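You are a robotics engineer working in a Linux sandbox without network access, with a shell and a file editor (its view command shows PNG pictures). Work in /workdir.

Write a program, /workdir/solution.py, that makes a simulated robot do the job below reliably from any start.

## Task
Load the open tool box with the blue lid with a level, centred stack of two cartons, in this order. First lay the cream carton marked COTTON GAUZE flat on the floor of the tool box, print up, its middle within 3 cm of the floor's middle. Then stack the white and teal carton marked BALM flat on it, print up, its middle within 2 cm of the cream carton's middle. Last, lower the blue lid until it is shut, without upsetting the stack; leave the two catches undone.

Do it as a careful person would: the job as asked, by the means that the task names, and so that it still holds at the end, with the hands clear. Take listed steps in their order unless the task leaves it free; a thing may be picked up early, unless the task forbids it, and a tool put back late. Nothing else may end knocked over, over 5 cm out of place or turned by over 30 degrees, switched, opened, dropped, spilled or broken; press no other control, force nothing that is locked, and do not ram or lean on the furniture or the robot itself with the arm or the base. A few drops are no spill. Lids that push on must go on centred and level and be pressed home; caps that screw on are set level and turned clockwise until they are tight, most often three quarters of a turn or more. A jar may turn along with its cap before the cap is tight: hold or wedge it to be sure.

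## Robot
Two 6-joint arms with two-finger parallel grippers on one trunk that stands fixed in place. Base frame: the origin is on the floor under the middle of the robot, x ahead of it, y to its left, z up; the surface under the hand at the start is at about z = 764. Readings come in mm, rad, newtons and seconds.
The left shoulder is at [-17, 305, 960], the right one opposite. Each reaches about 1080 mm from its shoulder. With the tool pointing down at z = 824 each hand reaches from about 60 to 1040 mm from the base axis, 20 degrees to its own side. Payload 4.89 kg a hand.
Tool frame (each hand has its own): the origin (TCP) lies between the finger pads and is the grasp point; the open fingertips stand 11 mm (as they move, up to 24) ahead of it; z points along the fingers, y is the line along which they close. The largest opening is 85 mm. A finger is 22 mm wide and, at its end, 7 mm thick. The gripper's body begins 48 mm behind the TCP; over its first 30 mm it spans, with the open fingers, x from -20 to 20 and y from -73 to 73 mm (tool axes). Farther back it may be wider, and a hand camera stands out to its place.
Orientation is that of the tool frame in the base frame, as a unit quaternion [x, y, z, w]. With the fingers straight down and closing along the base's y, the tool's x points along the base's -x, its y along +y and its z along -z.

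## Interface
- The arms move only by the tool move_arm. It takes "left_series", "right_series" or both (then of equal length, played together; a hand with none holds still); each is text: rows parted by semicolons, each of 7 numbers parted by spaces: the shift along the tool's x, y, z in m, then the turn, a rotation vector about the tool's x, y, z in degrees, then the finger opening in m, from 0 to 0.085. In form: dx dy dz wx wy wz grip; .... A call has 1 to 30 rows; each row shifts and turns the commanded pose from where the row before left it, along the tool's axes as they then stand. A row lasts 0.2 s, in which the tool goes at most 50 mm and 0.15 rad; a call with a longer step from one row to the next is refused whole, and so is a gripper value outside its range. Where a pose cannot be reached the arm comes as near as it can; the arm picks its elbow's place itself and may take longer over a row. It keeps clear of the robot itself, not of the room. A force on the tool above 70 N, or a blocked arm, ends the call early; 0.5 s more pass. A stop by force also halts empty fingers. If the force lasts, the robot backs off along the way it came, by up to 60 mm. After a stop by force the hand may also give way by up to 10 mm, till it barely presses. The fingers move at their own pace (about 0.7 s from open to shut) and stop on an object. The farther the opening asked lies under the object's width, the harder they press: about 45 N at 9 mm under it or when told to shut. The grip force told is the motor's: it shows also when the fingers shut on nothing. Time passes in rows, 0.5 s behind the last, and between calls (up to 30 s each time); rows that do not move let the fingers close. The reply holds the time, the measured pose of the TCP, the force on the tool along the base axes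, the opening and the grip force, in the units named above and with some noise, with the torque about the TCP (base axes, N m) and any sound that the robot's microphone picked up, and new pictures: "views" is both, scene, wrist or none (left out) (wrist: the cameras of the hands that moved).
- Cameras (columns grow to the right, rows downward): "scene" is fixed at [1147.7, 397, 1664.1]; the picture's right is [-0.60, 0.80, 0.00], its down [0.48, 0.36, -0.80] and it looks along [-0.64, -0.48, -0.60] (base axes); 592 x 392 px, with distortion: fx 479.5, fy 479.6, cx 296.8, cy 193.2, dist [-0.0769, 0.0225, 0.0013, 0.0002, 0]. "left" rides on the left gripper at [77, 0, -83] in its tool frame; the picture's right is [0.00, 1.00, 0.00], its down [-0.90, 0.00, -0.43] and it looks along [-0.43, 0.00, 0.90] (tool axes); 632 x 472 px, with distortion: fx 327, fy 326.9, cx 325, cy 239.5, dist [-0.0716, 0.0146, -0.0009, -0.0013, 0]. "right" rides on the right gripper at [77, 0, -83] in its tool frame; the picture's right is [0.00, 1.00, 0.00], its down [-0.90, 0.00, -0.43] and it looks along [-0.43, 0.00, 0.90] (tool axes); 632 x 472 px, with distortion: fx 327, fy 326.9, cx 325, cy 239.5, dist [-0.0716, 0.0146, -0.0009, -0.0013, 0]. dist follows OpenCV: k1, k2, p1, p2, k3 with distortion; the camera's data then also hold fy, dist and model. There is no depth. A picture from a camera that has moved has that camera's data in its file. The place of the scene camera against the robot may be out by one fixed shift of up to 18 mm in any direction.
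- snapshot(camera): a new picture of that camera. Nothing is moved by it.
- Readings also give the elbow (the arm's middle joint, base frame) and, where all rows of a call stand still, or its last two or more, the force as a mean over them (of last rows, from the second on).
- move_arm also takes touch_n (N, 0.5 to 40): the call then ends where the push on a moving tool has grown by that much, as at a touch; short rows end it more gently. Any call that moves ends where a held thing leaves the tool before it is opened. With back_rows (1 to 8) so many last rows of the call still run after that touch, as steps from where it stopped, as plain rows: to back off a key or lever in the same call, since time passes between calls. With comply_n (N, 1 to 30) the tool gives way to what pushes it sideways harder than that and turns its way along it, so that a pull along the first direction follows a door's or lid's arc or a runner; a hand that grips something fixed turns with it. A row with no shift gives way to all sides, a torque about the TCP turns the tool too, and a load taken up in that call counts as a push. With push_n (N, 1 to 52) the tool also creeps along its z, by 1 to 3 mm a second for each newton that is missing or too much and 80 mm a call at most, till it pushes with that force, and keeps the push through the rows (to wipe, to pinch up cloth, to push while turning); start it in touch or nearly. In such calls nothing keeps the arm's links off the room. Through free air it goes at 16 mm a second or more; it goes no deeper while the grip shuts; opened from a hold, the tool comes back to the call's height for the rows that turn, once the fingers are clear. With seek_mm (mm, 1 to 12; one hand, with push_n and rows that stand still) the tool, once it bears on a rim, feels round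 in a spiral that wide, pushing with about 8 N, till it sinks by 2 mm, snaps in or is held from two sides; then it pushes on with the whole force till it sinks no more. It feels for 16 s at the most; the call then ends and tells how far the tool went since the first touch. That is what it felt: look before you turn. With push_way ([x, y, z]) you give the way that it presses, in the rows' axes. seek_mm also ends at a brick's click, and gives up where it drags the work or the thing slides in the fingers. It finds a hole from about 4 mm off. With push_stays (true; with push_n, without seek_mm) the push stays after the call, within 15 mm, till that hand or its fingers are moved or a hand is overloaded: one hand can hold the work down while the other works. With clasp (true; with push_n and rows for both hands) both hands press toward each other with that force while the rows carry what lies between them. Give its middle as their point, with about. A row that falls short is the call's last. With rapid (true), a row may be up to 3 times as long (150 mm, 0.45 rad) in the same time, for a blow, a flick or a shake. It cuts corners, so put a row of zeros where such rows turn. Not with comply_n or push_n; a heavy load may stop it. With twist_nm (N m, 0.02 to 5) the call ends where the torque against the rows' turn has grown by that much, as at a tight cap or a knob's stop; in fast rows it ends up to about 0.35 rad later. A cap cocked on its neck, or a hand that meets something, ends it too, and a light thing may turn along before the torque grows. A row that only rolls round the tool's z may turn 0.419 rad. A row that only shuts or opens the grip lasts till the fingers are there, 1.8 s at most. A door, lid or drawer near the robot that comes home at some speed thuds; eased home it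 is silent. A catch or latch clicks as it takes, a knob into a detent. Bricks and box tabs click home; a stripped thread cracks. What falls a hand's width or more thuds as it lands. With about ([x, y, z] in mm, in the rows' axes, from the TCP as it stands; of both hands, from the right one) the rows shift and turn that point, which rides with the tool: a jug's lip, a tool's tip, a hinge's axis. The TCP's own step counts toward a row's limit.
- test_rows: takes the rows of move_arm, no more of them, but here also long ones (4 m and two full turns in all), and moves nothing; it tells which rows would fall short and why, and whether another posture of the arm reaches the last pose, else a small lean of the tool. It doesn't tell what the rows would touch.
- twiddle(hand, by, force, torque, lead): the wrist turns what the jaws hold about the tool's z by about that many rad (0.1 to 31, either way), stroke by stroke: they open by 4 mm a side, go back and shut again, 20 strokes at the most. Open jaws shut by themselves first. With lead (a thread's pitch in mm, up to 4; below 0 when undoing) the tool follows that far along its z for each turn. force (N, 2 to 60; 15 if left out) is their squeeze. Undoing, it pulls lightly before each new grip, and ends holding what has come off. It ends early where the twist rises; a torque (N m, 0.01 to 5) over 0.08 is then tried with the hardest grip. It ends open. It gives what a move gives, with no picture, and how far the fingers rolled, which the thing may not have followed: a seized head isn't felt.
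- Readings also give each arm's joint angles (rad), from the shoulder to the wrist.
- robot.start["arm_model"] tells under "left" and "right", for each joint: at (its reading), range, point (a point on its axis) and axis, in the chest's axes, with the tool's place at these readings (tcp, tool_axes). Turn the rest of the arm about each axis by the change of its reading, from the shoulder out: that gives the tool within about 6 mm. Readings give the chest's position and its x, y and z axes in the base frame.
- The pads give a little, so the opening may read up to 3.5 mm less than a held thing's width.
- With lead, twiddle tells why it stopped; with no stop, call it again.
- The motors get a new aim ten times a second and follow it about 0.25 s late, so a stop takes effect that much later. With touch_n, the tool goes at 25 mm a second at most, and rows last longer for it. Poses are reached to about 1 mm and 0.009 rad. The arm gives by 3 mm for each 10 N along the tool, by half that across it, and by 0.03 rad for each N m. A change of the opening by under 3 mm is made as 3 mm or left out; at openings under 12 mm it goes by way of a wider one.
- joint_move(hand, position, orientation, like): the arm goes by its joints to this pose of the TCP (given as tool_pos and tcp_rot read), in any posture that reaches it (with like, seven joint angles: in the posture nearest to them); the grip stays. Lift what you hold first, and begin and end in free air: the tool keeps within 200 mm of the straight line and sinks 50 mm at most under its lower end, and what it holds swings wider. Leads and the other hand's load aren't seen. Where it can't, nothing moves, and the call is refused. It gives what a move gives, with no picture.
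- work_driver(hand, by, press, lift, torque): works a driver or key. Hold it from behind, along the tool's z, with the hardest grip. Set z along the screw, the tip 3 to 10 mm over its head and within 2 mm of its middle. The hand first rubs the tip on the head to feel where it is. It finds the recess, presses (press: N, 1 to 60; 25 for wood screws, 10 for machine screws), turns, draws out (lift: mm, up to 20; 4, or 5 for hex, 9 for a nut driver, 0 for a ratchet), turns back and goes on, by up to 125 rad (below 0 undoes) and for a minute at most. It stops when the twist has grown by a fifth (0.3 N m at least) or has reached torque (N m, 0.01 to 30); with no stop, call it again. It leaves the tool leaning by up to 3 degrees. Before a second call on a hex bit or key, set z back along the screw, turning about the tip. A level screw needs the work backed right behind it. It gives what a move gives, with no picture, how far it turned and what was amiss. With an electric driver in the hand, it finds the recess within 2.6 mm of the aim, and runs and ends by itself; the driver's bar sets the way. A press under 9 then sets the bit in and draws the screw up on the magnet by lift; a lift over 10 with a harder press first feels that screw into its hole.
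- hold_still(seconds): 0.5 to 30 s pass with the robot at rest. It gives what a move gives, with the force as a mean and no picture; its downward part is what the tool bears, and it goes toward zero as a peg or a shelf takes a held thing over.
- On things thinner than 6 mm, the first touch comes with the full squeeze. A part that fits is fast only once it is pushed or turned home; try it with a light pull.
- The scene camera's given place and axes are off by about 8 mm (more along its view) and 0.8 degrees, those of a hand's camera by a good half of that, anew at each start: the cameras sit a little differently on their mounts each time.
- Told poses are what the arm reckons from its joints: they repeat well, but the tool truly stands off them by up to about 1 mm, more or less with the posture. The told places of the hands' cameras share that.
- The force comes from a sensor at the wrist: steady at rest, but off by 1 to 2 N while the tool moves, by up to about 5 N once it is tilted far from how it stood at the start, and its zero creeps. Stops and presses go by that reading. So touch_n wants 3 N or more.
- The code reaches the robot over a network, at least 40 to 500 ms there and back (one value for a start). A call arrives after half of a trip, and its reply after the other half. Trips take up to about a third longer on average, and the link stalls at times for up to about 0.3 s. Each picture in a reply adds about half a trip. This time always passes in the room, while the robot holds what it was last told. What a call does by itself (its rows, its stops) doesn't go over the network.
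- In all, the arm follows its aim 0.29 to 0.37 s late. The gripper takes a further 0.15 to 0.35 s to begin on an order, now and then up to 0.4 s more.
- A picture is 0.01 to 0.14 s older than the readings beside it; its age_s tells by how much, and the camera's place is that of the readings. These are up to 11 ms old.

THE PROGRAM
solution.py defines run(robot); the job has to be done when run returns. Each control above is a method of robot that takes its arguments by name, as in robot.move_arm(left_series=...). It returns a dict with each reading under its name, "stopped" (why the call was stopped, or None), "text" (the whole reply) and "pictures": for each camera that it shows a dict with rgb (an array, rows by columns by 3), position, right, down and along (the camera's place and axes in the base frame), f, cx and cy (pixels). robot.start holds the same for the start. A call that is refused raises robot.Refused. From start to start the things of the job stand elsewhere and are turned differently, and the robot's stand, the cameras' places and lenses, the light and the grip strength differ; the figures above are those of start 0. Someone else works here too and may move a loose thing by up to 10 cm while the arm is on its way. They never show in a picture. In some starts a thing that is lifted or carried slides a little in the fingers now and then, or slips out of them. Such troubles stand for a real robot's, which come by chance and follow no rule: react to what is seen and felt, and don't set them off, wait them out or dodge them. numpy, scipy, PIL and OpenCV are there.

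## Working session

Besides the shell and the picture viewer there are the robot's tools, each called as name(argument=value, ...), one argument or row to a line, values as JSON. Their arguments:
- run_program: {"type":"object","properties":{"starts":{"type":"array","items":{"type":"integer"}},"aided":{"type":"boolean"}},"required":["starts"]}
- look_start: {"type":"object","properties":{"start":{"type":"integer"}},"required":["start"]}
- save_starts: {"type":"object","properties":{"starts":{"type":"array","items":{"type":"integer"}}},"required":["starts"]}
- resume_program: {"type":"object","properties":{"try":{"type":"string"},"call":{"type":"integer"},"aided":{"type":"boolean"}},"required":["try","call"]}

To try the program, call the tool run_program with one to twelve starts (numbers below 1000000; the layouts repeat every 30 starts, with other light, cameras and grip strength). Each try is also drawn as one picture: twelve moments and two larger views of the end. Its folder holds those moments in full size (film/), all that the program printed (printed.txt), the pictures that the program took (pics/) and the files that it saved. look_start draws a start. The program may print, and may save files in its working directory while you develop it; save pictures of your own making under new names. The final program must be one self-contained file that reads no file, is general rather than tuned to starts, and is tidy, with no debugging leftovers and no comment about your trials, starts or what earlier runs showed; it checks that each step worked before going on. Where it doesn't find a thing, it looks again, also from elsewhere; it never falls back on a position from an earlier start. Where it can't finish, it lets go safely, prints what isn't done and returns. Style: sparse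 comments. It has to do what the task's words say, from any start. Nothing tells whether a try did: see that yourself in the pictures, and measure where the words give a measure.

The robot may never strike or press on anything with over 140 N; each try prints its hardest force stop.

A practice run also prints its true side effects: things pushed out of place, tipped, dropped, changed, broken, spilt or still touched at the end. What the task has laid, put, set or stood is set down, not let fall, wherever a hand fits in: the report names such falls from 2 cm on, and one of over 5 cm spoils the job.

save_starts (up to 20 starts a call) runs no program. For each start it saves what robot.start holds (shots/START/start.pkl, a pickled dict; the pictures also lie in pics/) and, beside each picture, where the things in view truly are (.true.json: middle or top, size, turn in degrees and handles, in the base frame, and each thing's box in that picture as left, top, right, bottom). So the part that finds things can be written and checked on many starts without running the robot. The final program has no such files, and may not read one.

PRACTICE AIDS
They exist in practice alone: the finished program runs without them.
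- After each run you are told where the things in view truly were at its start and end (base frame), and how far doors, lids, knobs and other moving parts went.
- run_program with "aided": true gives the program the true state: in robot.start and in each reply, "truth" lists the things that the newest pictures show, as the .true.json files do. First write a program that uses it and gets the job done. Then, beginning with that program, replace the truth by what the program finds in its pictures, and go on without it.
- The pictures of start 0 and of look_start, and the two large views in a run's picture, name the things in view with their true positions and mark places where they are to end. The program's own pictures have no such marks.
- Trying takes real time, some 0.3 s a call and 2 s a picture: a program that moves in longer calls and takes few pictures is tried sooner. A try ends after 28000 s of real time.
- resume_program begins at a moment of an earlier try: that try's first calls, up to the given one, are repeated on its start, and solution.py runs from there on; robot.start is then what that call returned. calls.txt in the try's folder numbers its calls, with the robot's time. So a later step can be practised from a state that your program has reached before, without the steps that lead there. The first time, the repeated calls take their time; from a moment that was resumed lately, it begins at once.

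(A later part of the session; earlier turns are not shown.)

```bash
cd /workdir; ls; ls dev runs; wc -l dev/*.py solution.py; cat dev/p1_geom.py
```

```text
dev
mont.py
pics
runs
shots
solution.py
start0
tab.py
dev:
aid1.py
cal.py
gr.py
lay.py
ov.py
ov2.py
p1_geom.py
p2_plan.py
p4_move.py
room.py
tk.py
tl.py
tl2.py
tl3.py
tl4.py
tp.py
tp5.py
xbase.py

runs:
003_start0
004_start0
005_start0
005_start12
005_start4
006_start0
006_start12
007_start0
   64 dev/aid1.py
   55 dev/cal.py
   19 dev/gr.py
   11 dev/lay.py
   24 dev/ov.py
   22 dev/ov2.py
  253 dev/p1_geom.py
  171 dev/p2_plan.py
   54 dev/p4_move.py
   17 dev/room.py
   12 dev/tk.py
   23 dev/tl.py
   25 dev/tl2.py
   21 dev/tl3.py
    4 dev/tl4.py
   21 dev/tp.py
    7 dev/tp5.py
   39 dev/xbase.py
  542 solution.py
 1384 total
"""Stack two cartons in the tool box and lower its lid. Lengths are mm in the base frame."""
import itertools

import cv2
import numpy as np
from scipy.optimize import least_squares
from scipy.spatial.transform import Rotation

HANDS = ("left", "right")
TABLE = 764.0
UP = np.array([0.0, 0.0, 1.0])
OPEN = 85.0

# Tool box frame: origin under the floor's middle, x along the hinge, y toward it.
FLOOR, RIM, LID_TOP, LID_OPEN = 4.0, 124.0, 170.0, 105.0
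HINGE = np.array([0.0, 106.0, RIM])
BAR = np.array([0.0, 0.0, 191.0])
LIP = np.array([0.0, -107.0, 126.0])

GAUZE, BALM = "gauze carton", "balm carton"
SIZE = {GAUZE: np.array([130.0, 72.0, 45.0]), BALM: np.array([115.0, 62.0, 40.0])}


class Trouble(Exception):
    """A step failed; the message says what was seen or felt."""


def unit(v):
    return v / np.linalg.norm(v, axis=-1, keepdims=True)


def dot(a, b):
    return np.sum(a * b, axis=-1)


def pose(xyz=(0, 0, 0), turn=(0, 0, 0)):
    """4x4 pose from a position and a rotation vector in degrees."""
    T = np.eye(4)
    T[:3, :3] = Rotation.from_rotvec(np.array(turn, float), degrees=True).as_matrix()
    T[:3, 3] = xyz
    return T


def inv(T):
    return np.linalg.inv(T)


def apply(T, points):
    return points @ np.swapaxes(T[..., :3, :3], -1, -2) + T[..., None, :3, 3]


def shifted(T, by):
    T = np.array(T)
    T[..., :3, 3] += by
    return T


def rotvec(T):
    return Rotation.from_matrix(T[..., :3, :3]).as_rotvec(degrees=True)


def apart(A, B):
    """Distance and angle between two poses."""
    return np.linalg.norm(A[:3, 3] - B[:3, 3]), np.linalg.norm(rotvec(inv(A) @ B))


def line(A, B, step=20.0, turn=6.0):
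    """Poses after A up to B along a straight line."""
    dist, angle = apart(A, B)
    n = max(1, int(np.ceil(max(dist / step, angle / turn))))
    w, d = rotvec(inv(A) @ B), B[:3, 3] - A[:3, 3]
    return np.array([shifted(A @ pose(turn=w * k / n), d * k / n) for k in range(1, n + 1)])


def lid_pose(box, angle):
    """Pose of the lid, whose frame is the box's when it is shut."""
    return box @ pose(HINGE, (-angle, 0, 0)) @ pose(-HINGE)


def pointing_down(xyz, yaw=0.0, tilt=0.0):
    """Tool pose; at yaw 0 the camera is on the robot's side, and tilt > 0 points away from it."""
    return pose(xyz, (0, 0, yaw)) @ pose(turn=(0, 180 - tilt, 0))


def fingertip(opening):
    """How far the fingertips stand ahead of the TCP."""
    return np.sqrt(57.5 ** 2 - (opening / 2 - 5.5) ** 2) - 33.0


def box_distance(points, middle, half):
    d = np.abs(points - middle) - half
    return np.linalg.norm(np.maximum(d, 0), axis=-1) + np.minimum(d.max(axis=-1), 0)


def segment_distance(points, a, b):
    a, ab = a[:, None], (b - a)[:, None]
    t = np.clip(dot(points - a, ab) / dot(ab, ab), 0, 1)
    return np.linalg.norm(points - a - t[..., None] * ab, axis=-1)


# ---------------------------------------------------------------- arms and free space

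def hand_spheres(opening):
    """Rows of x, y, z, radius in the tool frame: (fingers, rest of the hand)."""
    y, tip = opening / 2, fingertip(opening)
    knuckle = (54 + opening * 0.095, -62 - opening ** 2 / 314)
    fingers, body = [], []
    for s in (-1, 1):
        fingers += [(x, s * (y + 3.7), tip - 3.5, 3.7) for x in (-7.5, 0, 7.5)]
        fingers += [(x, s * (y + 6.3), tip - z, 6.3) for x in (-5, 5) for z in (12, 22, 32)]
        for x in (-6, 6):
            body += [(x, s * (y + 14), tip - 45, 11), (x, s * (y + 25), tip - 52, 11),
                     (x, s * knuckle[0], knuckle[1], 11),
                     (x, s * (y + 25 + knuckle[0]) / 2, (tip - 52 + knuckle[1]) / 2, 11)]
        body += [(0, s * 18, -68, 22), (0, s * 22, -88, 22), (-50, s * 11, -85, 9), (-50, s * 11, -118, 9)]
    body += [(0, 0, -68, 22), (0, 0, -116, 42), (0, 0, -145, 43), (80, 0, -97, 27), (50, 0, -112, 12)]
    return np.array(fingers, float), np.array(body, float)


class Arm:
    """Closed-form kinematics of one arm, elbow up and wrist unflipped."""
    UPPER, FORE, OFFSET, WRIST, TOOL = 425.0, 392.0, 134.0, 100.0, 242.0

    def __init__(self, start, name):
        model = start["arm_model"][name]
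        self.name, self.side = name, 1.0 if name == "left" else -1.0
        self.base = np.array(model["point"][0]) + start["chest position"]
        self.limits = np.delete(np.array(model["range"]), 2, axis=0)

    def solve(self, T):
        """Joint angles, the points and axes along the arm, and whether each pose is well in reach."""
        x, z = T[:, :3, 0], T[:, :3, 2]
        wrist = T[:, :3, 3] - self.TOOL * z
        r = wrist - self.base
        flat = np.maximum(np.hypot(r[:, 0], r[:, 1]), self.OFFSET)
        heading = np.arctan2(r[:, 1], r[:, 0]) + self.side * np.arcsin(self.OFFSET / flat)
        ahead = np.stack([np.cos(heading), np.sin(heading), 0 * heading], axis=1)
        out = self.side * np.cross(UP, ahead)
        bend = np.arccos(np.clip(-dot(z, out), -1, 1))
        pitch = np.arctan2(-dot(z, ahead), -z[:, 2])
        link = ahead * np.cos(pitch)[:, None] - UP * np.sin(pitch)[:, None]
        u, v = dot(r - self.WRIST * link, ahead), (r - self.WRIST * link)[:, 2]
        c = (u * u + v * v - self.UPPER ** 2 - self.FORE ** 2) / (2 * self.UPPER * self.FORE)
        elbow = np.arccos(np.clip(c, -1, 1))
        lift = np.arctan2(u, v) - np.arctan2(self.FORE * np.sin(elbow), self.UPPER + self.FORE * np.cos(elbow))
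        roll = np.arctan2(self.side * dot(np.cross(link, x), z), -dot(link, x))
        q = np.stack([-self.side * heading, lift, elbow, lift + elbow - pitch, bend, roll], axis=1)
        ok = np.all((q > self.limits[:, 0] + 0.1) & (q < self.limits[:, 1] - 0.1), axis=1)
        ok &= (elbow > 0.3) & (np.sin(bend) > 0.35) & (flat > 230)
        knee = self.base + self.UPPER * (ahead * np.sin(lift)[:, None] + UP * np.cos(lift)[:, None])
        return q, ok, (knee, wrist, link, out)

    def links(self, T, points):
        """Capsules (end, end, radius): shoulder, upper arm, elbow, forearm and three at the wrist."""
        knee, wrist, link, out = points
        base, z, first = self.base + 0 * out, T[:, :3, 2], wrist - self.WRIST * link
        return [(base, base - 158 * out, 62), (base - 138 * out, knee - 138 * out, 52),
                (knee + 0 * out, knee - 147 * out, 57), (knee - 7 * out, first + 127 * out, 40),
                (first + 147 * out, first, 42), (first, wrist, 42), (wrist - 20 * z, wrist + 70 * z, 42)]

    def with_roll(self, T, roll):
        """The poses turned about the tool's z so that the last joint reads roll."""
        change = -self.side * np.degrees(roll - self.solve(T)[0][:, 5])
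        return np.array([t @ pose(turn=(0, 0, c)) for t, c in zip(T, change)])


def beads(capsules, counts):
    """Spheres along capsules: centres (pose, sphere, 3) and radii."""
    centres = [a[:, None] + np.linspace(0, 1, n)[:, None] * (b - a)[:, None] for (a, b, _), n in zip(capsules, counts)]
    return np.concatenate(centres, axis=1), np.repeat([c[2] for c in capsules], counts).astype(float)


class World:
    """What is known of the things, and how much room a pose leaves around them."""
    ARM_MARGIN, CLUTTER, WALL, ROOMY = 10.0, 45.0, 770.0, 15.0

    def __init__(self):
        self.table = TABLE
        self.box, self.lid = None, LID_OPEN
        self.cartons = {}
        self.tools = {}
        self.arms = {}

    def tub_distance(self, points):
        p = apply(inv(self.box), points)
        wall = np.abs(box_distance(p[..., :2], 0, np.array([187.5, 87.5])) - 10) - 3.5
        above = p[..., 2] - RIM
        tub = np.hypot(np.maximum(wall, 0), np.maximum(above, 0)) + np.minimum(np.maximum(wall, above), 0)
        p[..., 0] = np.abs(p[..., 0])
        return np.minimum(tub, box_distance(p, (112, -128, 96), (20, 28, 22)))

    def lid_distance(self, points, angles=None, bar=True):
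        angles = [self.lid] if angles is None else angles
        p = apply(inv(np.array([lid_pose(self.box, a) for a in angles])), points)
        d = box_distance(p, (0, -2, (RIM + LID_TOP) / 2), (200, 102, (LID_TOP - RIM) / 2))
        return np.minimum(d, box_distance(p, (0, 0, 183), (80, 11, 14))) if bar else d

    def carton_distance(self, points, skip):
        d = np.full(points.shape[:-1], np.inf)
        for name, T in self.cartons.items():
            if name != skip:
                d = np.minimum(d, box_distance(apply(inv(T), points), 0, SIZE[name] / 2))
        return d

    def room(self, hand, T, opening=OPEN, target=None, load=None, lid_angles=None):
        """Least gap for each tool pose, at most ROOMY, and -inf where it is out of reach.

        The fingers may touch target: a carton or "lid". load holds points of a held thing.
        """
        arm = self.arms[hand]
        _, ok, points = arm.solve(T)
        result = np.full(len(T), -np.inf)
        if not ok.any():
            return result
        T, points = T[ok], [p[ok] for p in points]
        angles = None if lid_angles is None else np.asarray(lid_angles)[ok]
        links = arm.links(T, points)
        centres, radii = beads(links[1:], (5, 3, 11, 4, 2, 3))
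        fingers, body = hand_spheres(opening)
        groups = [("arm", centres, radii + self.ARM_MARGIN), ("body", apply(T, body[:, :3]), body[:, 3]),
                  ("fingers", apply(T, fingers[:, :3]), fingers[:, 3])]
        if load is not None:
            groups.append(("load", apply(T, load), np.zeros(len(load))))
        idle = "right" if hand == "left" else "left"
        at = self.tools[idle][None]
        others = self.arms[idle].links(at, self.arms[idle].solve(at)[2])
        others.append((at[:, :3, 3] - 100 * at[:, :3, 2], at[:, :3, 3] - 60 * at[:, :3, 2], 100))
        least = np.full(len(T), self.ROOMY)
        wall = self.WALL if self.box is None else max(self.WALL, abs(self.box[1, 3]) + 650)
        for part, p, r in groups:
            gaps = [box_distance(p, (14, 0, 740), (140, 552, 58)) - 5, wall - np.abs(p[..., 1]),
                    np.hypot(p[..., 0] + 80, p[..., 1]) - 50,
                    self.carton_distance(p, target if part in ("fingers", "load") or load is not None else None)]
            gaps += [segment_distance(p, a, b) - radius - 25 for a, b, radius in others]
            if part == "arm":
                gaps.append(p[..., 2] - self.table - self.CLUTTER)
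                if self.box is not None:  # tall things may stand unseen beyond the box
                    gaps.append(np.maximum(self.box[0, 3] + 135 - p[..., 0], p[..., 2] - self.table - 300))
            else:
                gaps += [segment_distance(p, a, b) - radius - 12 for a, b, radius in links[:4]]
                gaps.append(p[..., 2] - self.table + (-12 if part == "body" else self.ROOMY))
            if self.box is not None and not (part == "fingers" and target == "lid"):
                gaps += [self.tub_distance(p), self.lid_distance(p, angles, bar=target != "lid" or part == "arm")]
            least = np.minimum(least, (np.minimum.reduce(gaps) - r).min(axis=1))
        result[ok] = least
        return result

    def path_room(self, hand, path, *args, **kwargs):
        """Least gap along a path, -inf if a joint would have to jump."""
        q, ok, _ = self.arms[hand].solve(path)
        if not ok.all() or (len(q) > 1 and np.abs(np.diff(q, axis=0)).max() > 0.6):
            return -np.inf
        return self.room(hand, path, *args, **kwargs).min()
```

```bash
cd /workdir; cat dev/p2_plan.py dev/p4_move.py dev/aid1.py; cat dev/cal.py
```

```text
# ---------------------------------------------------------------- planning

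def carton_points(name):
    """Points on a carton's edges, in its frame: x along the print, z out of it."""
    grid = [p for p in itertools.product((-1, -0.5, 0, 0.5, 1), (-1, 0, 1), (-1, 1)) if abs(p[0]) == 1 or p[1]]
    return np.array(grid) * SIZE[name] / 2


def carton_grasp(name, flip, tilt, offset):
    """Tool pose in the carton's frame, across its width, the fingertips 9 mm over its bottom."""
    t = np.radians(abs(tilt))
    height = 9 - SIZE[name][2] / 2 + fingertip(SIZE[name][1]) * np.cos(t) + 11 * np.sin(t)
    return pointing_down((offset, 0, height), flip, tilt)


def sweep(arm, A, B):
    """Straight path on which the last joint turns evenly, so that it stays in its range."""
    rolls = arm.solve(np.array([A, B]))[0][:, 5]
    axis = np.cross(A[:3, 2], B[:3, 2])
    swing = np.degrees(np.arctan2(np.linalg.norm(axis), A[:3, 2] @ B[:3, 2]))
    axis = axis / max(np.linalg.norm(axis), 1e-9)
    n = 1 + int(max(apart(A, B)[0] / 25, swing / 6, abs(rolls[1] - rolls[0]) / 0.12))
    t = np.arange(1, n + 1) / n
    path = np.tile(A, (n, 1, 1))
    path[:, :3, :3] = Rotation.from_rotvec(np.outer(t, axis * swing), degrees=True).as_matrix() @ A[:3, :3]
    path[:, :3, 3] += np.outer(t, B[:3, 3] - A[:3, 3])
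    return arm.with_roll(path, rolls[0] + t * (rolls[1] - rolls[0]))


def route(world, hand, A, B, opening=OPEN, target=None, load=None):
    """A clear path from A to B that stays above low clutter, or None."""
    arm = world.arms[hand]
    args = (opening, target, load)
    ends = world.room(hand, np.array([A, B]), *args)
    if not np.isfinite(ends[1]):
        return None
    need = min(ends[1], 10.0) - 1
    lowest = min(A[2, 3], B[2, 3], world.table + 150) - 1
    roll = arm.solve(np.array([A, B]))[0][:, 5].mean()
    rng = np.random.default_rng(0)

    def variants(T):
        found = [T]
        for _ in range(40):
            V = shifted(T, -T[:3, 2] * rng.uniform(0, 60) + rng.uniform((-170, -170, 0), (60, 170, 280)))
            if rng.random() < 0.4:
                V = arm.with_roll(pointing_down(V[:3, 3], 0, rng.uniform(0, 25))[None], roll)[0]
            found.append(V)
        return found + [shifted(T, UP * h) for h in (40, 80, 130, 190, 260)]

    def clear(P, Q, leaving=False):
        path = sweep(arm, P, Q)
        q, ok, _ = arm.solve(np.concatenate([P[None], path]))
        room = world.room(hand, path, *args)
        wanted = np.full(len(path), need)
        if leaving:
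            wanted[:2] = min(need, ends[0] - 1) if np.isfinite(ends[0]) else -np.inf
        good = np.all(room >= wanted) and np.abs(np.diff(q, axis=0)).max() < 0.6 and path[:, 2, 3].min() >= lowest
        return path if good else None

    direct = clear(A, B, True)
    if direct is not None:
        return direct
    firsts = [(V, path) for V in variants(A)[1:] for path in [clear(A, V, True)] if path is not None]
    lasts = [(V, path) for V in variants(B)[1:] for path in [clear(V, B)] if path is not None]
    nothing = np.zeros((0, 4, 4))
    pairs = itertools.product([(A, nothing)] + firsts, [(B, nothing)] + lasts)
    pairs = sorted(pairs, key=lambda p: len(p[0][1]) + len(p[1][1]) + apart(p[0][0], p[1][0])[0] / 25)
    for (P, first), (Q, last) in pairs[:400]:
        middle = clear(P, Q, P is A)
        if middle is not None:
            return np.concatenate([first, middle, last])
    return None


def ways_out(T, rise):
    """Short paths that lead the hand away from a grasp: straight up, or back along the fingers."""
    back = -T[:3, 2]
    for way in [UP] if back[2] > 0.99 else [UP, unit(UP + back), back]:
        yield np.array([shifted(T, way * min(rise / way[2], 2 * rise) * k / 6) for k in range(7)])


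def best_way_out(world, hand, T, rise, name, load):
    """The roomiest way out for the open hand and for the hand with the carton: (room, path)."""
    best = (-np.inf, None)
    for path in ways_out(T, rise):
        room = world.path_room(hand, path, release_opening(name), name)
        if room > best[0] + 1:
            room = min(room, world.room(hand, path[1:], SIZE[name][1], name, load).min())
        if room > best[0] + 1:
            best = (room, path)
    return best


def release_opening(name):
    return min(OPEN, SIZE[name][1] + 16)


def transfers(world, name, goals, least=4.0):
    """Ways to take a carton to one of the goals (pose, rise, cost), best first: (hand, grasp, goal)."""
    carton, found = world.cartons[name], []
    reach = SIZE[name][0] / 2 - 26
    options = list(itertools.product((0, 180), (0, 15, -15, 30, -30, 45, -45, 58, -58), np.linspace(-reach, reach, 7)))
    grasps = np.array([carton_grasp(name, *o) for o in options])
    effort = np.array([0.1 * abs(tilt) + 0.002 * tilt ** 2 + 0.2 * abs(offset) for _, tilt, offset in options])
    opening = release_opening(name)
    for hand in HANDS:
        pick = world.room(hand, carton @ grasps, opening, name)
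        for goal, rise, cost in goals:
            room = np.minimum(pick, world.room(hand, goal @ grasps, opening, name))
            found += [(effort[k] + cost + 60 / room[k], hand, k, goal, rise) for k in np.flatnonzero(room >= least)]
    for _, hand, k, goal, rise in sorted(found, key=lambda f: f[0])[:150]:
        load = apply(inv(grasps[k]), carton_points(name))
        room, lift = best_way_out(world, hand, carton @ grasps[k], 85, name, load)
        if room < least:
            continue
        room, leave = best_way_out(world, hand, goal @ grasps[k], rise, name, load)
        if room >= least and route(world, hand, lift[-1], leave[-1], SIZE[name][1], name, load) is not None:
            yield hand, grasps[k], goal


def bar_grip(lean, side, flip):
    """Tool pose in the lid's frame on the carry handle, the fingertips 4 mm off the lid."""
    T = pose(turn=(lean, 0, 0)) @ pointing_down((0, 0, 0), 0, -side) @ pose(turn=(0, 0, flip))
    fingers = hand_spheres(25)[0]
    spare = BAR[2] + (apply(T, fingers[:, :3])[:, 2] - fingers[:, 3]).min() - LID_TOP - 4
    return shifted(T, BAR - spare / T[2, 2] * T[:3, 2])


def fork_grip(angle, lean, sides, flip, depth=None):
    """Tool pose in the lid's frame, and opening, with the open jaws astride its front edge.

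    High up the outer finger pushes; lower down the lip rests on the inner one, which ends as
    a ramp whose tip reaches under the lip but stays outside the box's wall.
    """
    slope = np.interp(angle, (8, 55, 70, LID_OPEN), (40, 0, 0, lean))
    side = np.interp(angle, (10, LID_OPEN), sides)
    opening = np.interp(angle, (30, 55), (OPEN, 58))
    if depth is None:
        depth = np.interp(angle, (1, 7, 45, 70, LID_OPEN), (6, 14, 18, 20, 20 - lean / 2))
    sin, cos, tip = np.sin(np.radians(side)), np.cos(np.radians(side)), fingertip(opening)
    play = np.interp(angle, (70, LID_OPEN), (0, 8 - 0.3 * lean))
    tcp = (11 * cos * np.sign(sin) - tip * sin, depth - tip * cos - 11 * abs(sin), opening / 2 - play)
    T = pose(LIP, (-slope, 0, 0)) @ pose(tcp, (0, 0, -side)) @ pose(turn=(-90, 0, 0)) @ pose(turn=(0, 0, flip))
    return T, opening


def lid_plans(world):
    """Ways to lower the lid, best first: (hand, kind, function from lid angle to grip and opening)."""
    options = []
    for lean, side, flip in itertools.product((0, 15, 28), (0, 15, -15, 30, -30, 42, -42, 50, -50), (0, 180)):
        options.append((0.1 * lean + 0.06 * abs(side), "bar", lambda a, T=bar_grip(lean, side, flip): (T, 50.0)))
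    for lean, last, first, flip in itertools.product((0, -30), (0, 22, -22), (0, 22, -22, 42, -42), (0, 180)):
        options.append((8 - 0.05 * lean + 0.05 * abs(first) + 0.1 * abs(last), "fork",
                        lambda a, o=(lean, (last, first), flip): fork_grip(a, *o)))
    angles, found = np.linspace(world.lid, 0, 22), []
    lids = np.array([lid_pose(world.box, a) for a in angles])
    for cost, kind, grip in options:
        tools, openings = zip(*[grip(a) for a in angles])
        path = lids @ np.array(tools)
        for hand in HANDS:
            room = min(world.path_room(hand, path[part], max(openings[part]), "lid", None, angles[part])
                       for part in (slice(0, 11), slice(10, None)))
            if room >= 4:
                away = np.array([T @ pose((0, 0, -50)) for T in (path[0], path[-1])])
                room = min(room, world.room(hand, away, openings[0], None, None, angles[[0, -1]]).min())
            if room >= 4:
                found.append((cost + 80 / room, hand, kind, grip))
    return [f[1:] for f in sorted(found, key=lambda f: f[0])]


# ---------------------------------------------------------------- moving

class Hands:
    """Plays paths on the robot and keeps the world's tool poses up to date."""

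    def __init__(self, robot, world):
        self.robot, self.world = robot, world
        world.arms = {hand: Arm(robot.start, hand) for hand in HANDS}
        self.grip = {hand: OPEN for hand in HANDS}
        self.read(robot.start)

    def read(self, reply):
        self.reply = reply
        for hand in HANDS:
            T = pose(reply[hand + "_tool_pos"])
            T[:3, :3] = Rotation.from_quat(reply[hand + "_tcp_rot"]).as_matrix()
            self.world.tools[hand] = T

    def opening(self, hand):
        return self.reply[hand + "_opening"]

    def play(self, hand, path, grips=None, step=35.0, turn=7.5, **guard):
        """Follow poses, with an opening for each; returns why the arm was stopped, or None."""
        rows, at = [], self.world.tools[hand]
        for T, grip in zip(path, np.broadcast_to(self.grip[hand] if grips is None else grips, len(path))):
            for to in line(at, T, step, turn):
                change = inv(at) @ to
                rows.append([*change[:3, 3] / 1000, *rotvec(change), grip / 1000])
                at = to
        rows.append([0] * 6 + rows[-1][6:])
        for part in np.array_split(rows, (len(rows) + 29) // 30):
            series = "; ".join(" ".join("%.6f" % v for v in row) for row in part)
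            self.read(self.robot.move_arm(**{hand + "_series": series}, views="none", **guard))
            self.grip[hand] = part[-1, 6] * 1000
            if self.reply["stopped"]:
                return self.reply["stopped"]
        return None

    def set_grip(self, hand, opening):
        self.grip[hand] = opening
        series = "; ".join(["0 0 0 0 0 0 %.5f" % (opening / 1000)] * 3)
        self.read(self.robot.move_arm(**{hand + "_series": series}, views="none"))

    def travel(self, hand, goal, target=None, load=None):
        """Go to a pose by a planned route; returns why it failed, or None."""
        path = route(self.world, hand, self.world.tools[hand], goal, self.grip[hand], target, load)
        if path is None:
            return "no clear route"
        stopped = self.play(hand, path)
        if not stopped and apart(self.world.tools[hand], goal)[0] > 8:
            return "the arm fell short"
        return stopped

import pickle
def run(robot):
    w=World(); H=Hands(robot,w); shots=[]; T={}
    def upd(r):
        for x in r.get('truth') or []: T.setdefault(x['name'],{}).update(x)
        if 'top' in T.get('tool box',{}): w.box=pose(np.array(T['tool box']['top'])-[0,0,4],(0,0,T['tool box']['yaw']))
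        else:
            l=T['tool box lid']; a=np.arctan2(-l['axis'][1],-l['axis'][0]); w.box=pose([l['pivot'][0]+106*np.sin(a),l['pivot'][1]-106*np.cos(a),764],(0,0,np.degrees(a)))
        for n,k in((GAUZE,'gauze box'),(BALM,'balm box')): w.cartons[n]=pose(T[k]['centre'],(0,0,T[k]['yaw']))
    def snap(c,tag):
        r=robot.snapshot(camera=c); upd(r)
        shots.append(dict(cam=c,tag=tag,pic=r['pictures'][c],truth=pickle.loads(pickle.dumps(T)),tools={h:t.copy() for h,t in w.tools.items()},opening={h:H.opening(h) for h in HANDS}))
        pickle.dump(shots,open('shots.pkl','wb'))
    def say(*a): print('%.0f'%H.reply['time_s'],*a,[l for l in H.reply['text'].split('\n') if 'heard' in l] or '')
    def where(n):
        k={GAUZE:'gauze box',BALM:'balm box'}[n]; return T[k]['centre'],T[k]['yaw'],T[k]['tilt']
    upd(robot.start)
    park={'left':pointing_down([300,560,1250],0),'right':pointing_down([300,-560,1250],0)}
    for h,o in(('right','left'),('left','right')):
        if h=='right': H.travel(o,park[o])
        s=w.arms[h].side
        for p,yaw in[([420,s*40,1230],0),([380,s*150,1200],s*-60),([330,s*0,1200],s*50)]:
            r=H.travel(h,pointing_down(p,yaw)); snap(h,'cal')
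            if r: say('cal',r)
        if h=='right': H.travel(h,park[h])
    snap('scene','survey')
    def carry(n,goals):
        for attempt in range(3):
            plan=next(transfers(w,n,goals),None)
            if plan is None: say('no plan'); return False
            h,G,goal=plan; o='left' if h=='right' else 'right'; load=apply(inv(G),carton_points(n))
            if apart(w.tools[o],park[o])[0]>20: H.travel(o,park[o])
            old=w.cartons[n]; lift=best_way_out(w,h,old@G,85,n,load)[1]
            H.grip[h]=release_opening(n); r=H.travel(h,lift[-1]); snap(h,'pre '+n)
            if r or apart(old,w.cartons[n])[0]>3: say('moved before',r,old[:3,3],where(n)); continue
            r=H.play(h,[lift[0]],step=10,touch_n=6); snap(h,'around '+n)
            if r or apart(old,w.cartons[n])[0]>3: say('moved late',r,old[:3,3],where(n)); H.play(h,[lift[-1]]); continue
            H.set_grip(h,SIZE[n][1]-3); say('grip',H.opening(h),H.reply[h+'_gripper_force'])
            snap(h,'gripped '+n)
            def inhand(): return (inv(w.tools[h]@inv(G))@w.cartons[n])[:3,3].round(1),where(n)[2],H.opening(h),H.reply[h+'_gripper_force']
            r=H.play(h,[lift[-1]],step=20); snap(h,'lifted '+n); say('lifted',r,inhand())
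            if r: H.set_grip(h,85); snap(h,'lost'); say(where(n)); continue
            leave=best_way_out(w,h,goal@G,goals[0][1],n,load)[1]
            r=H.travel(h,leave[-1],n,load); snap(h,'over '+n); say('over',r,inhand())
            if r: H.set_grip(h,85); snap(h,'lost'); snap('scene','lost'); say(where(n)); continue
            r=H.play(h,[leave[1]],step=20); snap(h,'low '+n); say('low',r,inhand())
            r=H.play(h,[shifted(leave[0],-6*UP)],step=2,touch_n=4); say('down',r and r[:60],(w.tools[h]-leave[0])[:3,3].round(1),H.reply[h+'_wrist_force'])
            H.set_grip(h,release_opening(n)); H.play(h,[leave[-1]],step=20); snap(h,'placed '+n); say('placed',where(n),goal[:3,3].round())
            return True
    ok=carry(GAUZE,[(w.box@pose((0,-d,FLOOR+22.5),(0,0,a)),150,(3 if a%180 else 0)+d*0.5) for a in(0,90,180,270) for d in(0,8)])
    ok=ok and carry(BALM,[(w.cartons[GAUZE]@pose((0,0,42.5),(0,0,a)),105,0) for a in(0,180)])
    for h in HANDS: H.travel(h,park[h])
    h,kind,grip=lid_plans(w)[0]; G,op=grip(105); at=lid_pose(w.box,105)@G; say(h,kind,rotvec(G).round())
    H.grip[h]=op; r=H.travel(h,at@pose((0,0,-50))); snap(h,'lid pre'); r=r or H.play(h,[at],step=8,touch_n=6); say('at lid',r)
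    if kind=='bar': H.set_grip(h,21); say('grip',H.opening(h),H.reply[h+'_gripper_force'],H.reply[h+'_wrist_force'])
    for a0,a1 in((105,85),(85,60),(60,30),(30,8),(8,3),(3,0),(0,-1.5)):
        A=np.linspace(a0,a1,8)[1:]
        r=H.play(h,[lid_pose(w.box,a)@grip(a)[0] for a in A],None if kind=='bar' else [grip(a)[1] for a in A],touch_n=15); snap('scene','lid %d'%a1)
        say(a1,r and r[:50],T['tool box lid']['now'],w.box[:3,3],H.reply[h+'_wrist_force'],H.opening(h)); w.box=lid_pose(w.box,0) if 0 else at@inv(G)@inv(lid_pose(np.eye(4),105))
    w.lid=0
    if kind=='bar': H.set_grip(h,50)
    H.play(h,[w.tools[h]@pose((0,0,-60))],step=10); snap(h,'shut'); say('off',T['tool box lid']['now'])
    H.travel(h,park[h]); snap('scene','end'); say('end',where(GAUZE),where(BALM))
import numpy as np, cv2, pickle,sys,time
from scipy.optimize import least_squares
sys.path.insert(0,'/workdir/dev')
from xbase import *
class Cam:
    def __init__(s,pic,corr=None):
        s.rgb=pic['rgb']; s.p0=np.array(pic['position'],float)
        s.R0=Rot.from_matrix(np.column_stack([pic['right'],pic['down'],pic['along']])).as_matrix()
        s.K=np.array([[pic['f'],0,pic['cx']],[0,pic['fy'],pic['cy']],[0,0,1.]]); s.d=np.array(pic['dist'],float)
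        s.set(np.zeros(6) if corr is None else corr)
    def set(s,c): s.p=s.p0+s.R0@c[:3]; s.R=s.R0@rv(np.radians(c[3:6]))
    def proj(s,P):
        q=(np.asarray(P,float)-s.p)@s.R; z=np.maximum(q[...,2],1); x=q[...,0]/z; y=q[...,1]/z; r=np.minimum(x*x+y*y,3)
        k1,k2,p1,p2,k3=s.d; g=1+k1*r+k2*r*r
        return np.stack([s.K[0,0]*(x*g+2*p1*x*y+p2*(r+2*x*x))+s.K[0,2],s.K[1,1]*(y*g+p1*(r+2*y*y)+2*p2*x*y)+s.K[1,2]],-1)
    def norm(s,uv):
        n=cv2.undistortPoints(np.asarray(uv,float).reshape(-1,1,2),s.K,s.d).reshape(-1,2); return np.c_[n,np.ones(len(n))]
    def hit(s,n,z):
        d=n@s.R.T; return s.p+d*((z-s.p[2])/d[:,2])[:,None]
def ortho(c,z,x0,y0,nx,ny,res):
    X,Y=np.meshgrid(x0+res*np.arange(nx),y0+res*np.arange(ny),indexing='ij')
    uv=c.proj(np.stack([X,Y,np.full_like(X,z)],-1)).astype(np.float32)
    return cv2.remap(c.rgb,uv[...,0],uv[...,1],cv2.INTER_LINEAR),uv
def calibrate(cams,verbose=True):
    sift=cv2.SIFT_create(contrastThreshold=0.015); F=[]
    for c in cams:
        im,uv=ortho(c,764,200,-400,600,750,1.3)
        ok=((uv[...,0]>4)&(uv[...,0]<627)&(uv[...,1]>4)&((uv[...,1]<275)|((abs(uv[...,0]-325)<90)&(uv[...,1]<430)))).astype(np.uint8)
        k,d=sift.detectAndCompute(cv2.cvtColor(im,cv2.COLOR_RGB2GRAY),cv2.erode(ok,np.ones((9,9))))
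        if d is None: F.append(None); continue
        xy=np.array([p.pt[::-1] for p in k])*1.3+[200,-400]
        F.append((xy,d,c.norm(c.proj(np.c_[xy,np.full(len(xy),764)]))))
    M=[]
    for i in range(len(cams)):
        for j in range(i):
            if F[i] is None or F[j] is None: continue
            D=np.linalg.norm(F[i][0][:,None]-F[j][0][None],axis=2)<30
            m=cv2.BFMatcher().knnMatch(F[i][1],F[j][1],2,mask=D.astype(np.uint8))
            m=[a[0] for a in m if len(a)==2 and a[0].distance<0.7*a[1].distance and a[0].distance<220]
            if len(m)>5: M.append((i,j,F[i][2][[a.queryIdx for a in m]],F[j][2][[a.trainIdx for a in m]]))
    def res(v):
        for c in cams: c.set(v)
        return np.concatenate([(cams[i].hit(a,764+v[6])-cams[j].hit(b,764+v[6]))[:,:2].ravel() for i,j,a,b in M]+[v/[5,5,5,.5,.5,.5,3]])
    v=np.zeros(7)
    for fs in(5,2,1): v=least_squares(res,v,loss='cauchy',f_scale=fs).x
    r=res(v)
    if verbose: print(v.round(2),len(r)//2,np.median(abs(r)),np.median(abs(res(np.zeros(7)))))
    res(v)
    return v
if __name__=='__main__':
    S=pickle.load(open('runs/003_start0/shots.pkl','rb'))
    L=[Cam(s['pic']) for s in S if s['cam']=='left']
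    for idx in([0,1,2],[0,3,4],[1,2,5,6],[0,5,6,9,11],range(len(L))):
        t=time.time(); v=calibrate([L[i] for i in idx]); print(time.time()-t)
    np.save('/tmp/corr0L.npy',v)
```

run_program(
  starts=[0,1,2,12],
  aided=true,
)

```text
start 0: the program ran to its end; ended at 113 s after 54 calls; force stops 0; side effects: tool box was pushed out of place; gauze box was dropped, not set down; gauze box was let fall 10 cm into its place; picture: runs/008_start0/film.png
truly, at the start (base frame, mm): gauze box middle [273.0, 6.0, 786.0], turned -90.0 degrees; tool box top [684.0, -231.0, 768.0], turned 169.0 degrees; balm box middle [265.0, 250.0, 784.0], turned -90.0 degrees; tool box lid middle [651.0, -403.0, 983.0], turned to 105.0 degrees (shut 0.0, open 105.0); right tool box catch middle [599.0, -78.0, 855.0], turned to 100.0 degrees (shut 0.0, open 100.0)
truly, at the end (base frame, mm): gauze box middle [550.0, -52.0, 786.0], turned -93.0 degrees; tool box top [752.0, -280.0, 768.0], turned 161.0 degrees; balm box middle [265.0, 250.0, 784.0], turned -90.0 degrees; tool box lid middle [753.0, -278.0, 930.0], turned to -0.0 degrees (shut 0.0, open 105.0)
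truly, parts that move: tool box lid turns from 0 (shut) to 105 (open) degrees: 105 at the start, -0 to 105 on the way, -0 at the end; right tool box catch turns from 0 (shut) to 100 (open) degrees: 100 at the start, 100 to 100 on the way, 100 at the end; left tool box catch turns from 0 (shut) to 100 (open) degrees: 100 at the start, 100 to 100 on the way, 100 at the end; spray bottle trigger turns from 0 (shut) to 20 (open) degrees: -0 at the start, -0 to -0 on the way, -0 at the end
49 grip 71.2 6.0 
52 lifted None (array([-0.1,  0.5,  0.2]), 1, 71.2, 6.2) 
57 over stopped in row 15 (left hand): the held thing left the tool; the commanded pose is now the measured one (array([-29.6, -20.7, -43.3]), 61, 69.5, 0.7) 
59 ([550.0, -52.0, 786.0], -93.0, 0) 
59 no plan 
70 right bar [-165.   -0.   -0.] 
78 at lid None 
81 grip 22.4 16.7 [-5.5, -4.4, 4.9] 
84 85 None 87.1 [ 754. -271.  764.] [-3.6, -5.2, 3.3] 22.4 
88 60 None 61.7 [ 754. -271.  764.] [0.3, -1.1, 10.3] 22.4 
92 30 None 22.9 [ 747. -290.  764.] [1.5, 3.5, 0.9] 22.0 
95 8 None 3.9 [ 749. -287.  764.] [-0.3, -1.0, -5.9] 22.4 
98 3 None 0.3 [ 750. -284.  764.] [1.5, -1.0, -5.9] 22.4 
100 0 None -0.0 [ 752. -282.  764.] [-1.4, -4.1, 1.7] 22.4 
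102 -1.5 stopped in row 6 (right hand): the force on the to -0.0 [ 752. -280.  764.] [2.8, 3.7, -1.1] 22.4 
107 off -0.0 
113 end ([550.0, -52.0, 786.0], -93.0, 0) ([265.0, 250.0, 784.0], -90.0, 0)

start 1: the program ran to its end; ended at 180 s after 88 calls; force stops 0; side effects: none; picture: runs/008_start1/film.png
truly, at the start (base frame, mm): gauze box middle [437.0, 80.0, 786.0], turned -90.0 degrees; tool box top [757.0, -94.0, 768.0], turned 178.0 degrees; balm box middle [292.0, 37.0, 784.0], turned -90.0 degrees; tool box lid middle [752.0, -269.0, 983.0], turned to 105.0 degrees (shut 0.0, open 105.0); right tool box catch middle [649.0, 43.0, 855.0], turned to 100.0 degrees (shut 0.0, open 100.0)
truly, at the end (base frame, mm): gauze box middle [759.0, -96.0, 790.0], turned 177.0 degrees; balm box middle [760.0, -96.0, 833.0], turned 178.0 degrees; tool box lid middle [759.0, -93.0, 930.0], turned to -0.0 degrees (shut 0.0, open 105.0)
truly, parts that move: tool box lid turns from 0 (shut) to 105 (open) degrees: 105 at the start, -0 to 105 on the way, -0 at the end; right tool box catch turns from 0 (shut) to 100 (open) degrees: 100 at the start, 100 to 100 on the way, 100 at the end; left tool box catch turns from 0 (shut) to 100 (open) degrees: 100 at the start, 100 to 100 on the way, 100 at the end
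47 moved late None [437.  80. 786.] ([447.0, 174.0, 786.0], -90.0, 0) 
58 grip 71.0 6.6 
61 lifted None (array([0.1, 0.2, 0. ]), 0, 71.0, 6.3) 
66 over None (array([ 0.4,  0.1, -5.6]), 0, 71.0, 6.1) 
69 low None (array([-0.1,  0.3, -5.7]), 0, 71.0, 6.8) 
73 down stopped in row 13 (left hand): the force on the tool changed [0.  0.1 5.6] [-0.1, 0.2, 0.9] 
77 placed ([757.0, -94.0, 790.0], 178.0, 0) [757. -94. 790.] 
90 grip 61.2 6.8 
92 lifted stopped in row 6 (left hand): the held thing left the tool; the commanded pose is now the measured one (array([  1.1,  -0. , -84.7]), 0, 59.1, 0.0) 
95 ([292.0, 36.0, 784.0], -90.0, 0) 
104 grip 61.2 7.0 
106 lifted None (array([-0.7,  0.1,  0.2]), 0, 61.2, 7.0) 
112 over None (array([ -0. ,  -0.1, -12. ]), 0, 61.2, 6.7) 
114 low None (array([ -0.4,   0.7, -12.1]), 0, 61.2, 6.8) 
116 down stopped in row 6 (left hand): the force on the tool changed  [-0.1  0.4 12.3] [0.6, -0.2, 0.1] 
120 placed ([757.0, -94.0, 833.0], 178.0, 0) [757. -94. 832.] 
132 right bar [-152.   -0.   -0.] 
141 at lid None 
143 grip 21.7 1.5 [-5.4, -3.0, -1.5] 
146 85 None 85.3 [757. -94. 764.] [-2.9, -1.4, 2.4] 21.7 
150 60 None 60.0 [757. -94. 764.] [-2.2, 2.5, 9.4] 22.4 
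154 30 None 22.1 [757. -94. 764.] [0.6, 3.3, 0.2] 22.0 
158 8 None 4.3 [757. -94. 764.] [0.1, -4.2, 0.5] 22.0 
161 3 None 0.8 [757. -94. 764.] [0.7, -5.6, -2.8] 21.7 
165 0 stopped in row 8 (right hand): the held thing left -0.0 [757. -94. 764.] [0.5, -3.9, 0.0] 21.3 
167 -1.5 stopped in row 8 (right hand): the force on the to -0.0 [757. -94. 764.] [0.8, -3.1, 1.2] 21.7 
172 off -0.0 
180 end ([759.0, -96.0, 790.0], 177.0, 0) ([760.0, -96.0, 833.0], 178.0, 0)

start 2: the program ran to its end; ended at 105 s after 46 calls; force stops 0; side effects: none; picture: runs/008_start2/film.png
truly, at the start (base frame, mm): gauze box middle [419.0, -19.0, 786.0], turned -90.0 degrees; tool box top [750.0, -90.0, 768.0], turned 180.0 degrees; balm box middle [339.0, 25.0, 784.0], turned -90.0 degrees; tool box lid middle [750.0, -265.0, 983.0], turned to 105.0 degrees (shut 0.0, open 105.0)
truly, at the end (base frame, mm): gauze box middle [493.0, -55.0, 786.0], turned -90.0 degrees; balm box middle [339.0, 25.0, 784.0], turned -90.0 degrees; tool box lid middle [750.0, -88.0, 930.0], turned to -0.0 degrees (shut 0.0, open 105.0)
truly, parts that move: tool box lid turns from 0 (shut) to 105 (open) degrees: 105 at the start, -0 to 105 on the way, -0 at the end; right tool box catch turns from 0 (shut) to 100 (open) degrees: 100 at the start, 100 to 100 on the way, 100 at the end; left tool box catch turns from 0 (shut) to 100 (open) degrees: 100 at the start, 100 to 100 on the way, 100 at the end; spray bottle trigger turns from 0 (shut) to 20 (open) degrees: -0 at the start, -0 to -0 on the way, -0 at the end
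46 moved late stopped in row 7 (left hand): the force on the tool changed by as much as was asked; the commanded pose now lies on the row's line, as far along as the tool got [419. -19. 786.] ([492.0, -55.0, 786.0], -90.0, 0) 
47 no plan 
56 right bar [-152.   -0.   -0.] 
66 at lid None 
68 grip 21.7 0.8 [-1.4, -8.1, 4.4] 
71 85 None 86.5 [750. -90. 764.] [-2.0, -5.8, 5.1] 21.7 
74 60 None 61.4 [750. -90. 764.] [0.1, -1.3, 12.8] 22.4 
79 30 None 20.0 [750. -90. 764.] [1.3, 2.0, 0.2] 22.0 
82 8 None 4.5 [750. -90. 764.] [-1.3, -1.7, -0.5] 22.0 
86 3 None 1.0 [750. -90. 764.] [-0.1, -1.1, -0.6] 21.7 
90 0 stopped in row 8 (right hand): the held thing left -0.0 [750. -90. 764.] [0.1, -3.1, 0.6] 21.7 
92 -1.5 stopped in row 4 (right hand): the force on the to -0.0 [750. -90. 764.] [0.1, -0.3, -0.5] 21.7 
97 off -0.0 
104 end ([493.0, -55.0, 786.0], -90.0, 0) ([339.0, 25.0, 784.0], -90.0, 0)

start 12: the program ran to its end; ended at 166 s after 90 calls; force stops 0; side effects: none; picture: runs/008_start12/film.png
truly, at the start (base frame, mm): gauze box middle [283.0, -55.0, 786.0], turned -90.0 degrees; tool box top [614.0, -35.0, 768.0], turned -169.0 degrees; balm box middle [352.0, 380.0, 784.0], turned -90.0 degrees; tool box lid middle [649.0, -206.0, 983.0], turned to 105.0 degrees (shut 0.0, open 105.0)
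truly, at the end (base frame, mm): gauze box middle [614.0, -36.0, 790.0], turned -169.0 degrees; balm box middle [614.0, -35.0, 833.0], turned -169.0 degrees; tool box lid middle [649.0, -207.0, 983.0], turned to 105.0 degrees (shut 0.0, open 105.0)
truly, parts that move: tool box lid turns from 0 (shut) to 105 (open) degrees: 105 at the start, 92.5 to 105 on the way, 105 at the end; right tool box catch turns from 0 (shut) to 100 (open) degrees: 100 at the start, 100 to 100 on the way, 100 at the end; left tool box catch turns from 0 (shut) to 100 (open) degrees: 100 at the start, 100 to 100 on the way, 100 at the end; spray bottle trigger turns from 0 (shut) to 20 (open) degrees: -0 at the start, -0 to -0 on the way, -0 at the end
46 grip 71.3 5.8 
48 lifted None (array([-0.1,  0.2,  0.1]), 0, 71.3, 5.8) 
53 over None (array([ 0.2, -0.5, -6.2]), 0, 71.3, 5.0) 
55 low None (array([-0.1, -0.4, -6.4]), 0, 71.3, 5.0) 
59 down stopped in row 12 (left hand): the force on the tool changed [0.3 0.  6.5] [-0.1, 0.0, 0.0] 
63 placed ([614.0, -35.0, 790.0], -169.0, 0) [614. -35. 790.] 
74 grip 61.6 6.6 
76 lifted None (array([ 0.3, -0.1,  0.2]), 0, 61.6, 6.5) 
79 over stopped in row 9 (left hand): the held thing left the tool; the commanded pose is now the measured one (array([ -10.5,  -57.3, -149.7]), 0, 58.7, 0.0) ['heard: thud']
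81 ([432.0, 261.0, 784.0], -128.0, 0) 
87 moved late stopped in row 8 (left hand): the force on the tool changed by as much as was asked; the commanded pose now lies on the row's line, as far along as the tool got [432. 261. 784.] ([425.0, 329.0, 784.0], -128.0, 0) 
97 grip 61.2 6.6 
99 lifted None (array([-0.4, -0. , -0.5]), 0, 61.2, 6.3) 
104 over None (array([ 0. , -0.6, -4. ]), 0, 61.2, 6.9) 
106 low None (array([ 0.1,  0.1, -4.1]), 0, 61.2, 6.6) 
109 down stopped in row 9 (left hand): the force on the tool changed  [0.1 0.3 3.7] [-0.8, 0.3, 1.3] 
113 placed ([614.0, -35.0, 833.0], -169.0, 0) [614. -35. 832.] 
122 right fork [-90.   0.   0.] 
131 at lid stopped in row 7 (right hand): the force on the tool changed by as much as was asked; the commanded pose now lies on the row's line, as far along as the tool got 
132 85 stopped in row 2 (right hand): the force on the to 105.0 [614. -35. 764.] [-0.5, 1.0, -0.3] 58.3 
135 60 stopped in row 3 (right hand): the force on the to 102.6 [614. -35. 764.] [-0.7, -1.0, 0.1] 58.3 
138 30 stopped in row 2 (right hand): the force on the to 92.5 [614. -35. 764.] [-0.6, -1.6, 1.8] 58.7 
140 8 stopped in row 1 (right hand): the force on the to 105.0 [614. -35. 764.] [-0.1, 0.9, -0.9] 85.3 
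151 3 None 105.0 [614. -35. 764.] [-0.9, -0.4, -1.9] 85.3 
153 0 None 105.0 [614. -35. 764.] [-2.8, 2.6, 0.8] 86.4 
156 -1.5 None 105.0 [614. -35. 764.] [-2.1, 4.2, 1.1] 86.4 
158 off 105.0 
166 end ([614.0, -36.0, 790.0], -169.0, 0) ([614.0, -35.0, 833.0], -169.0, 0)
```

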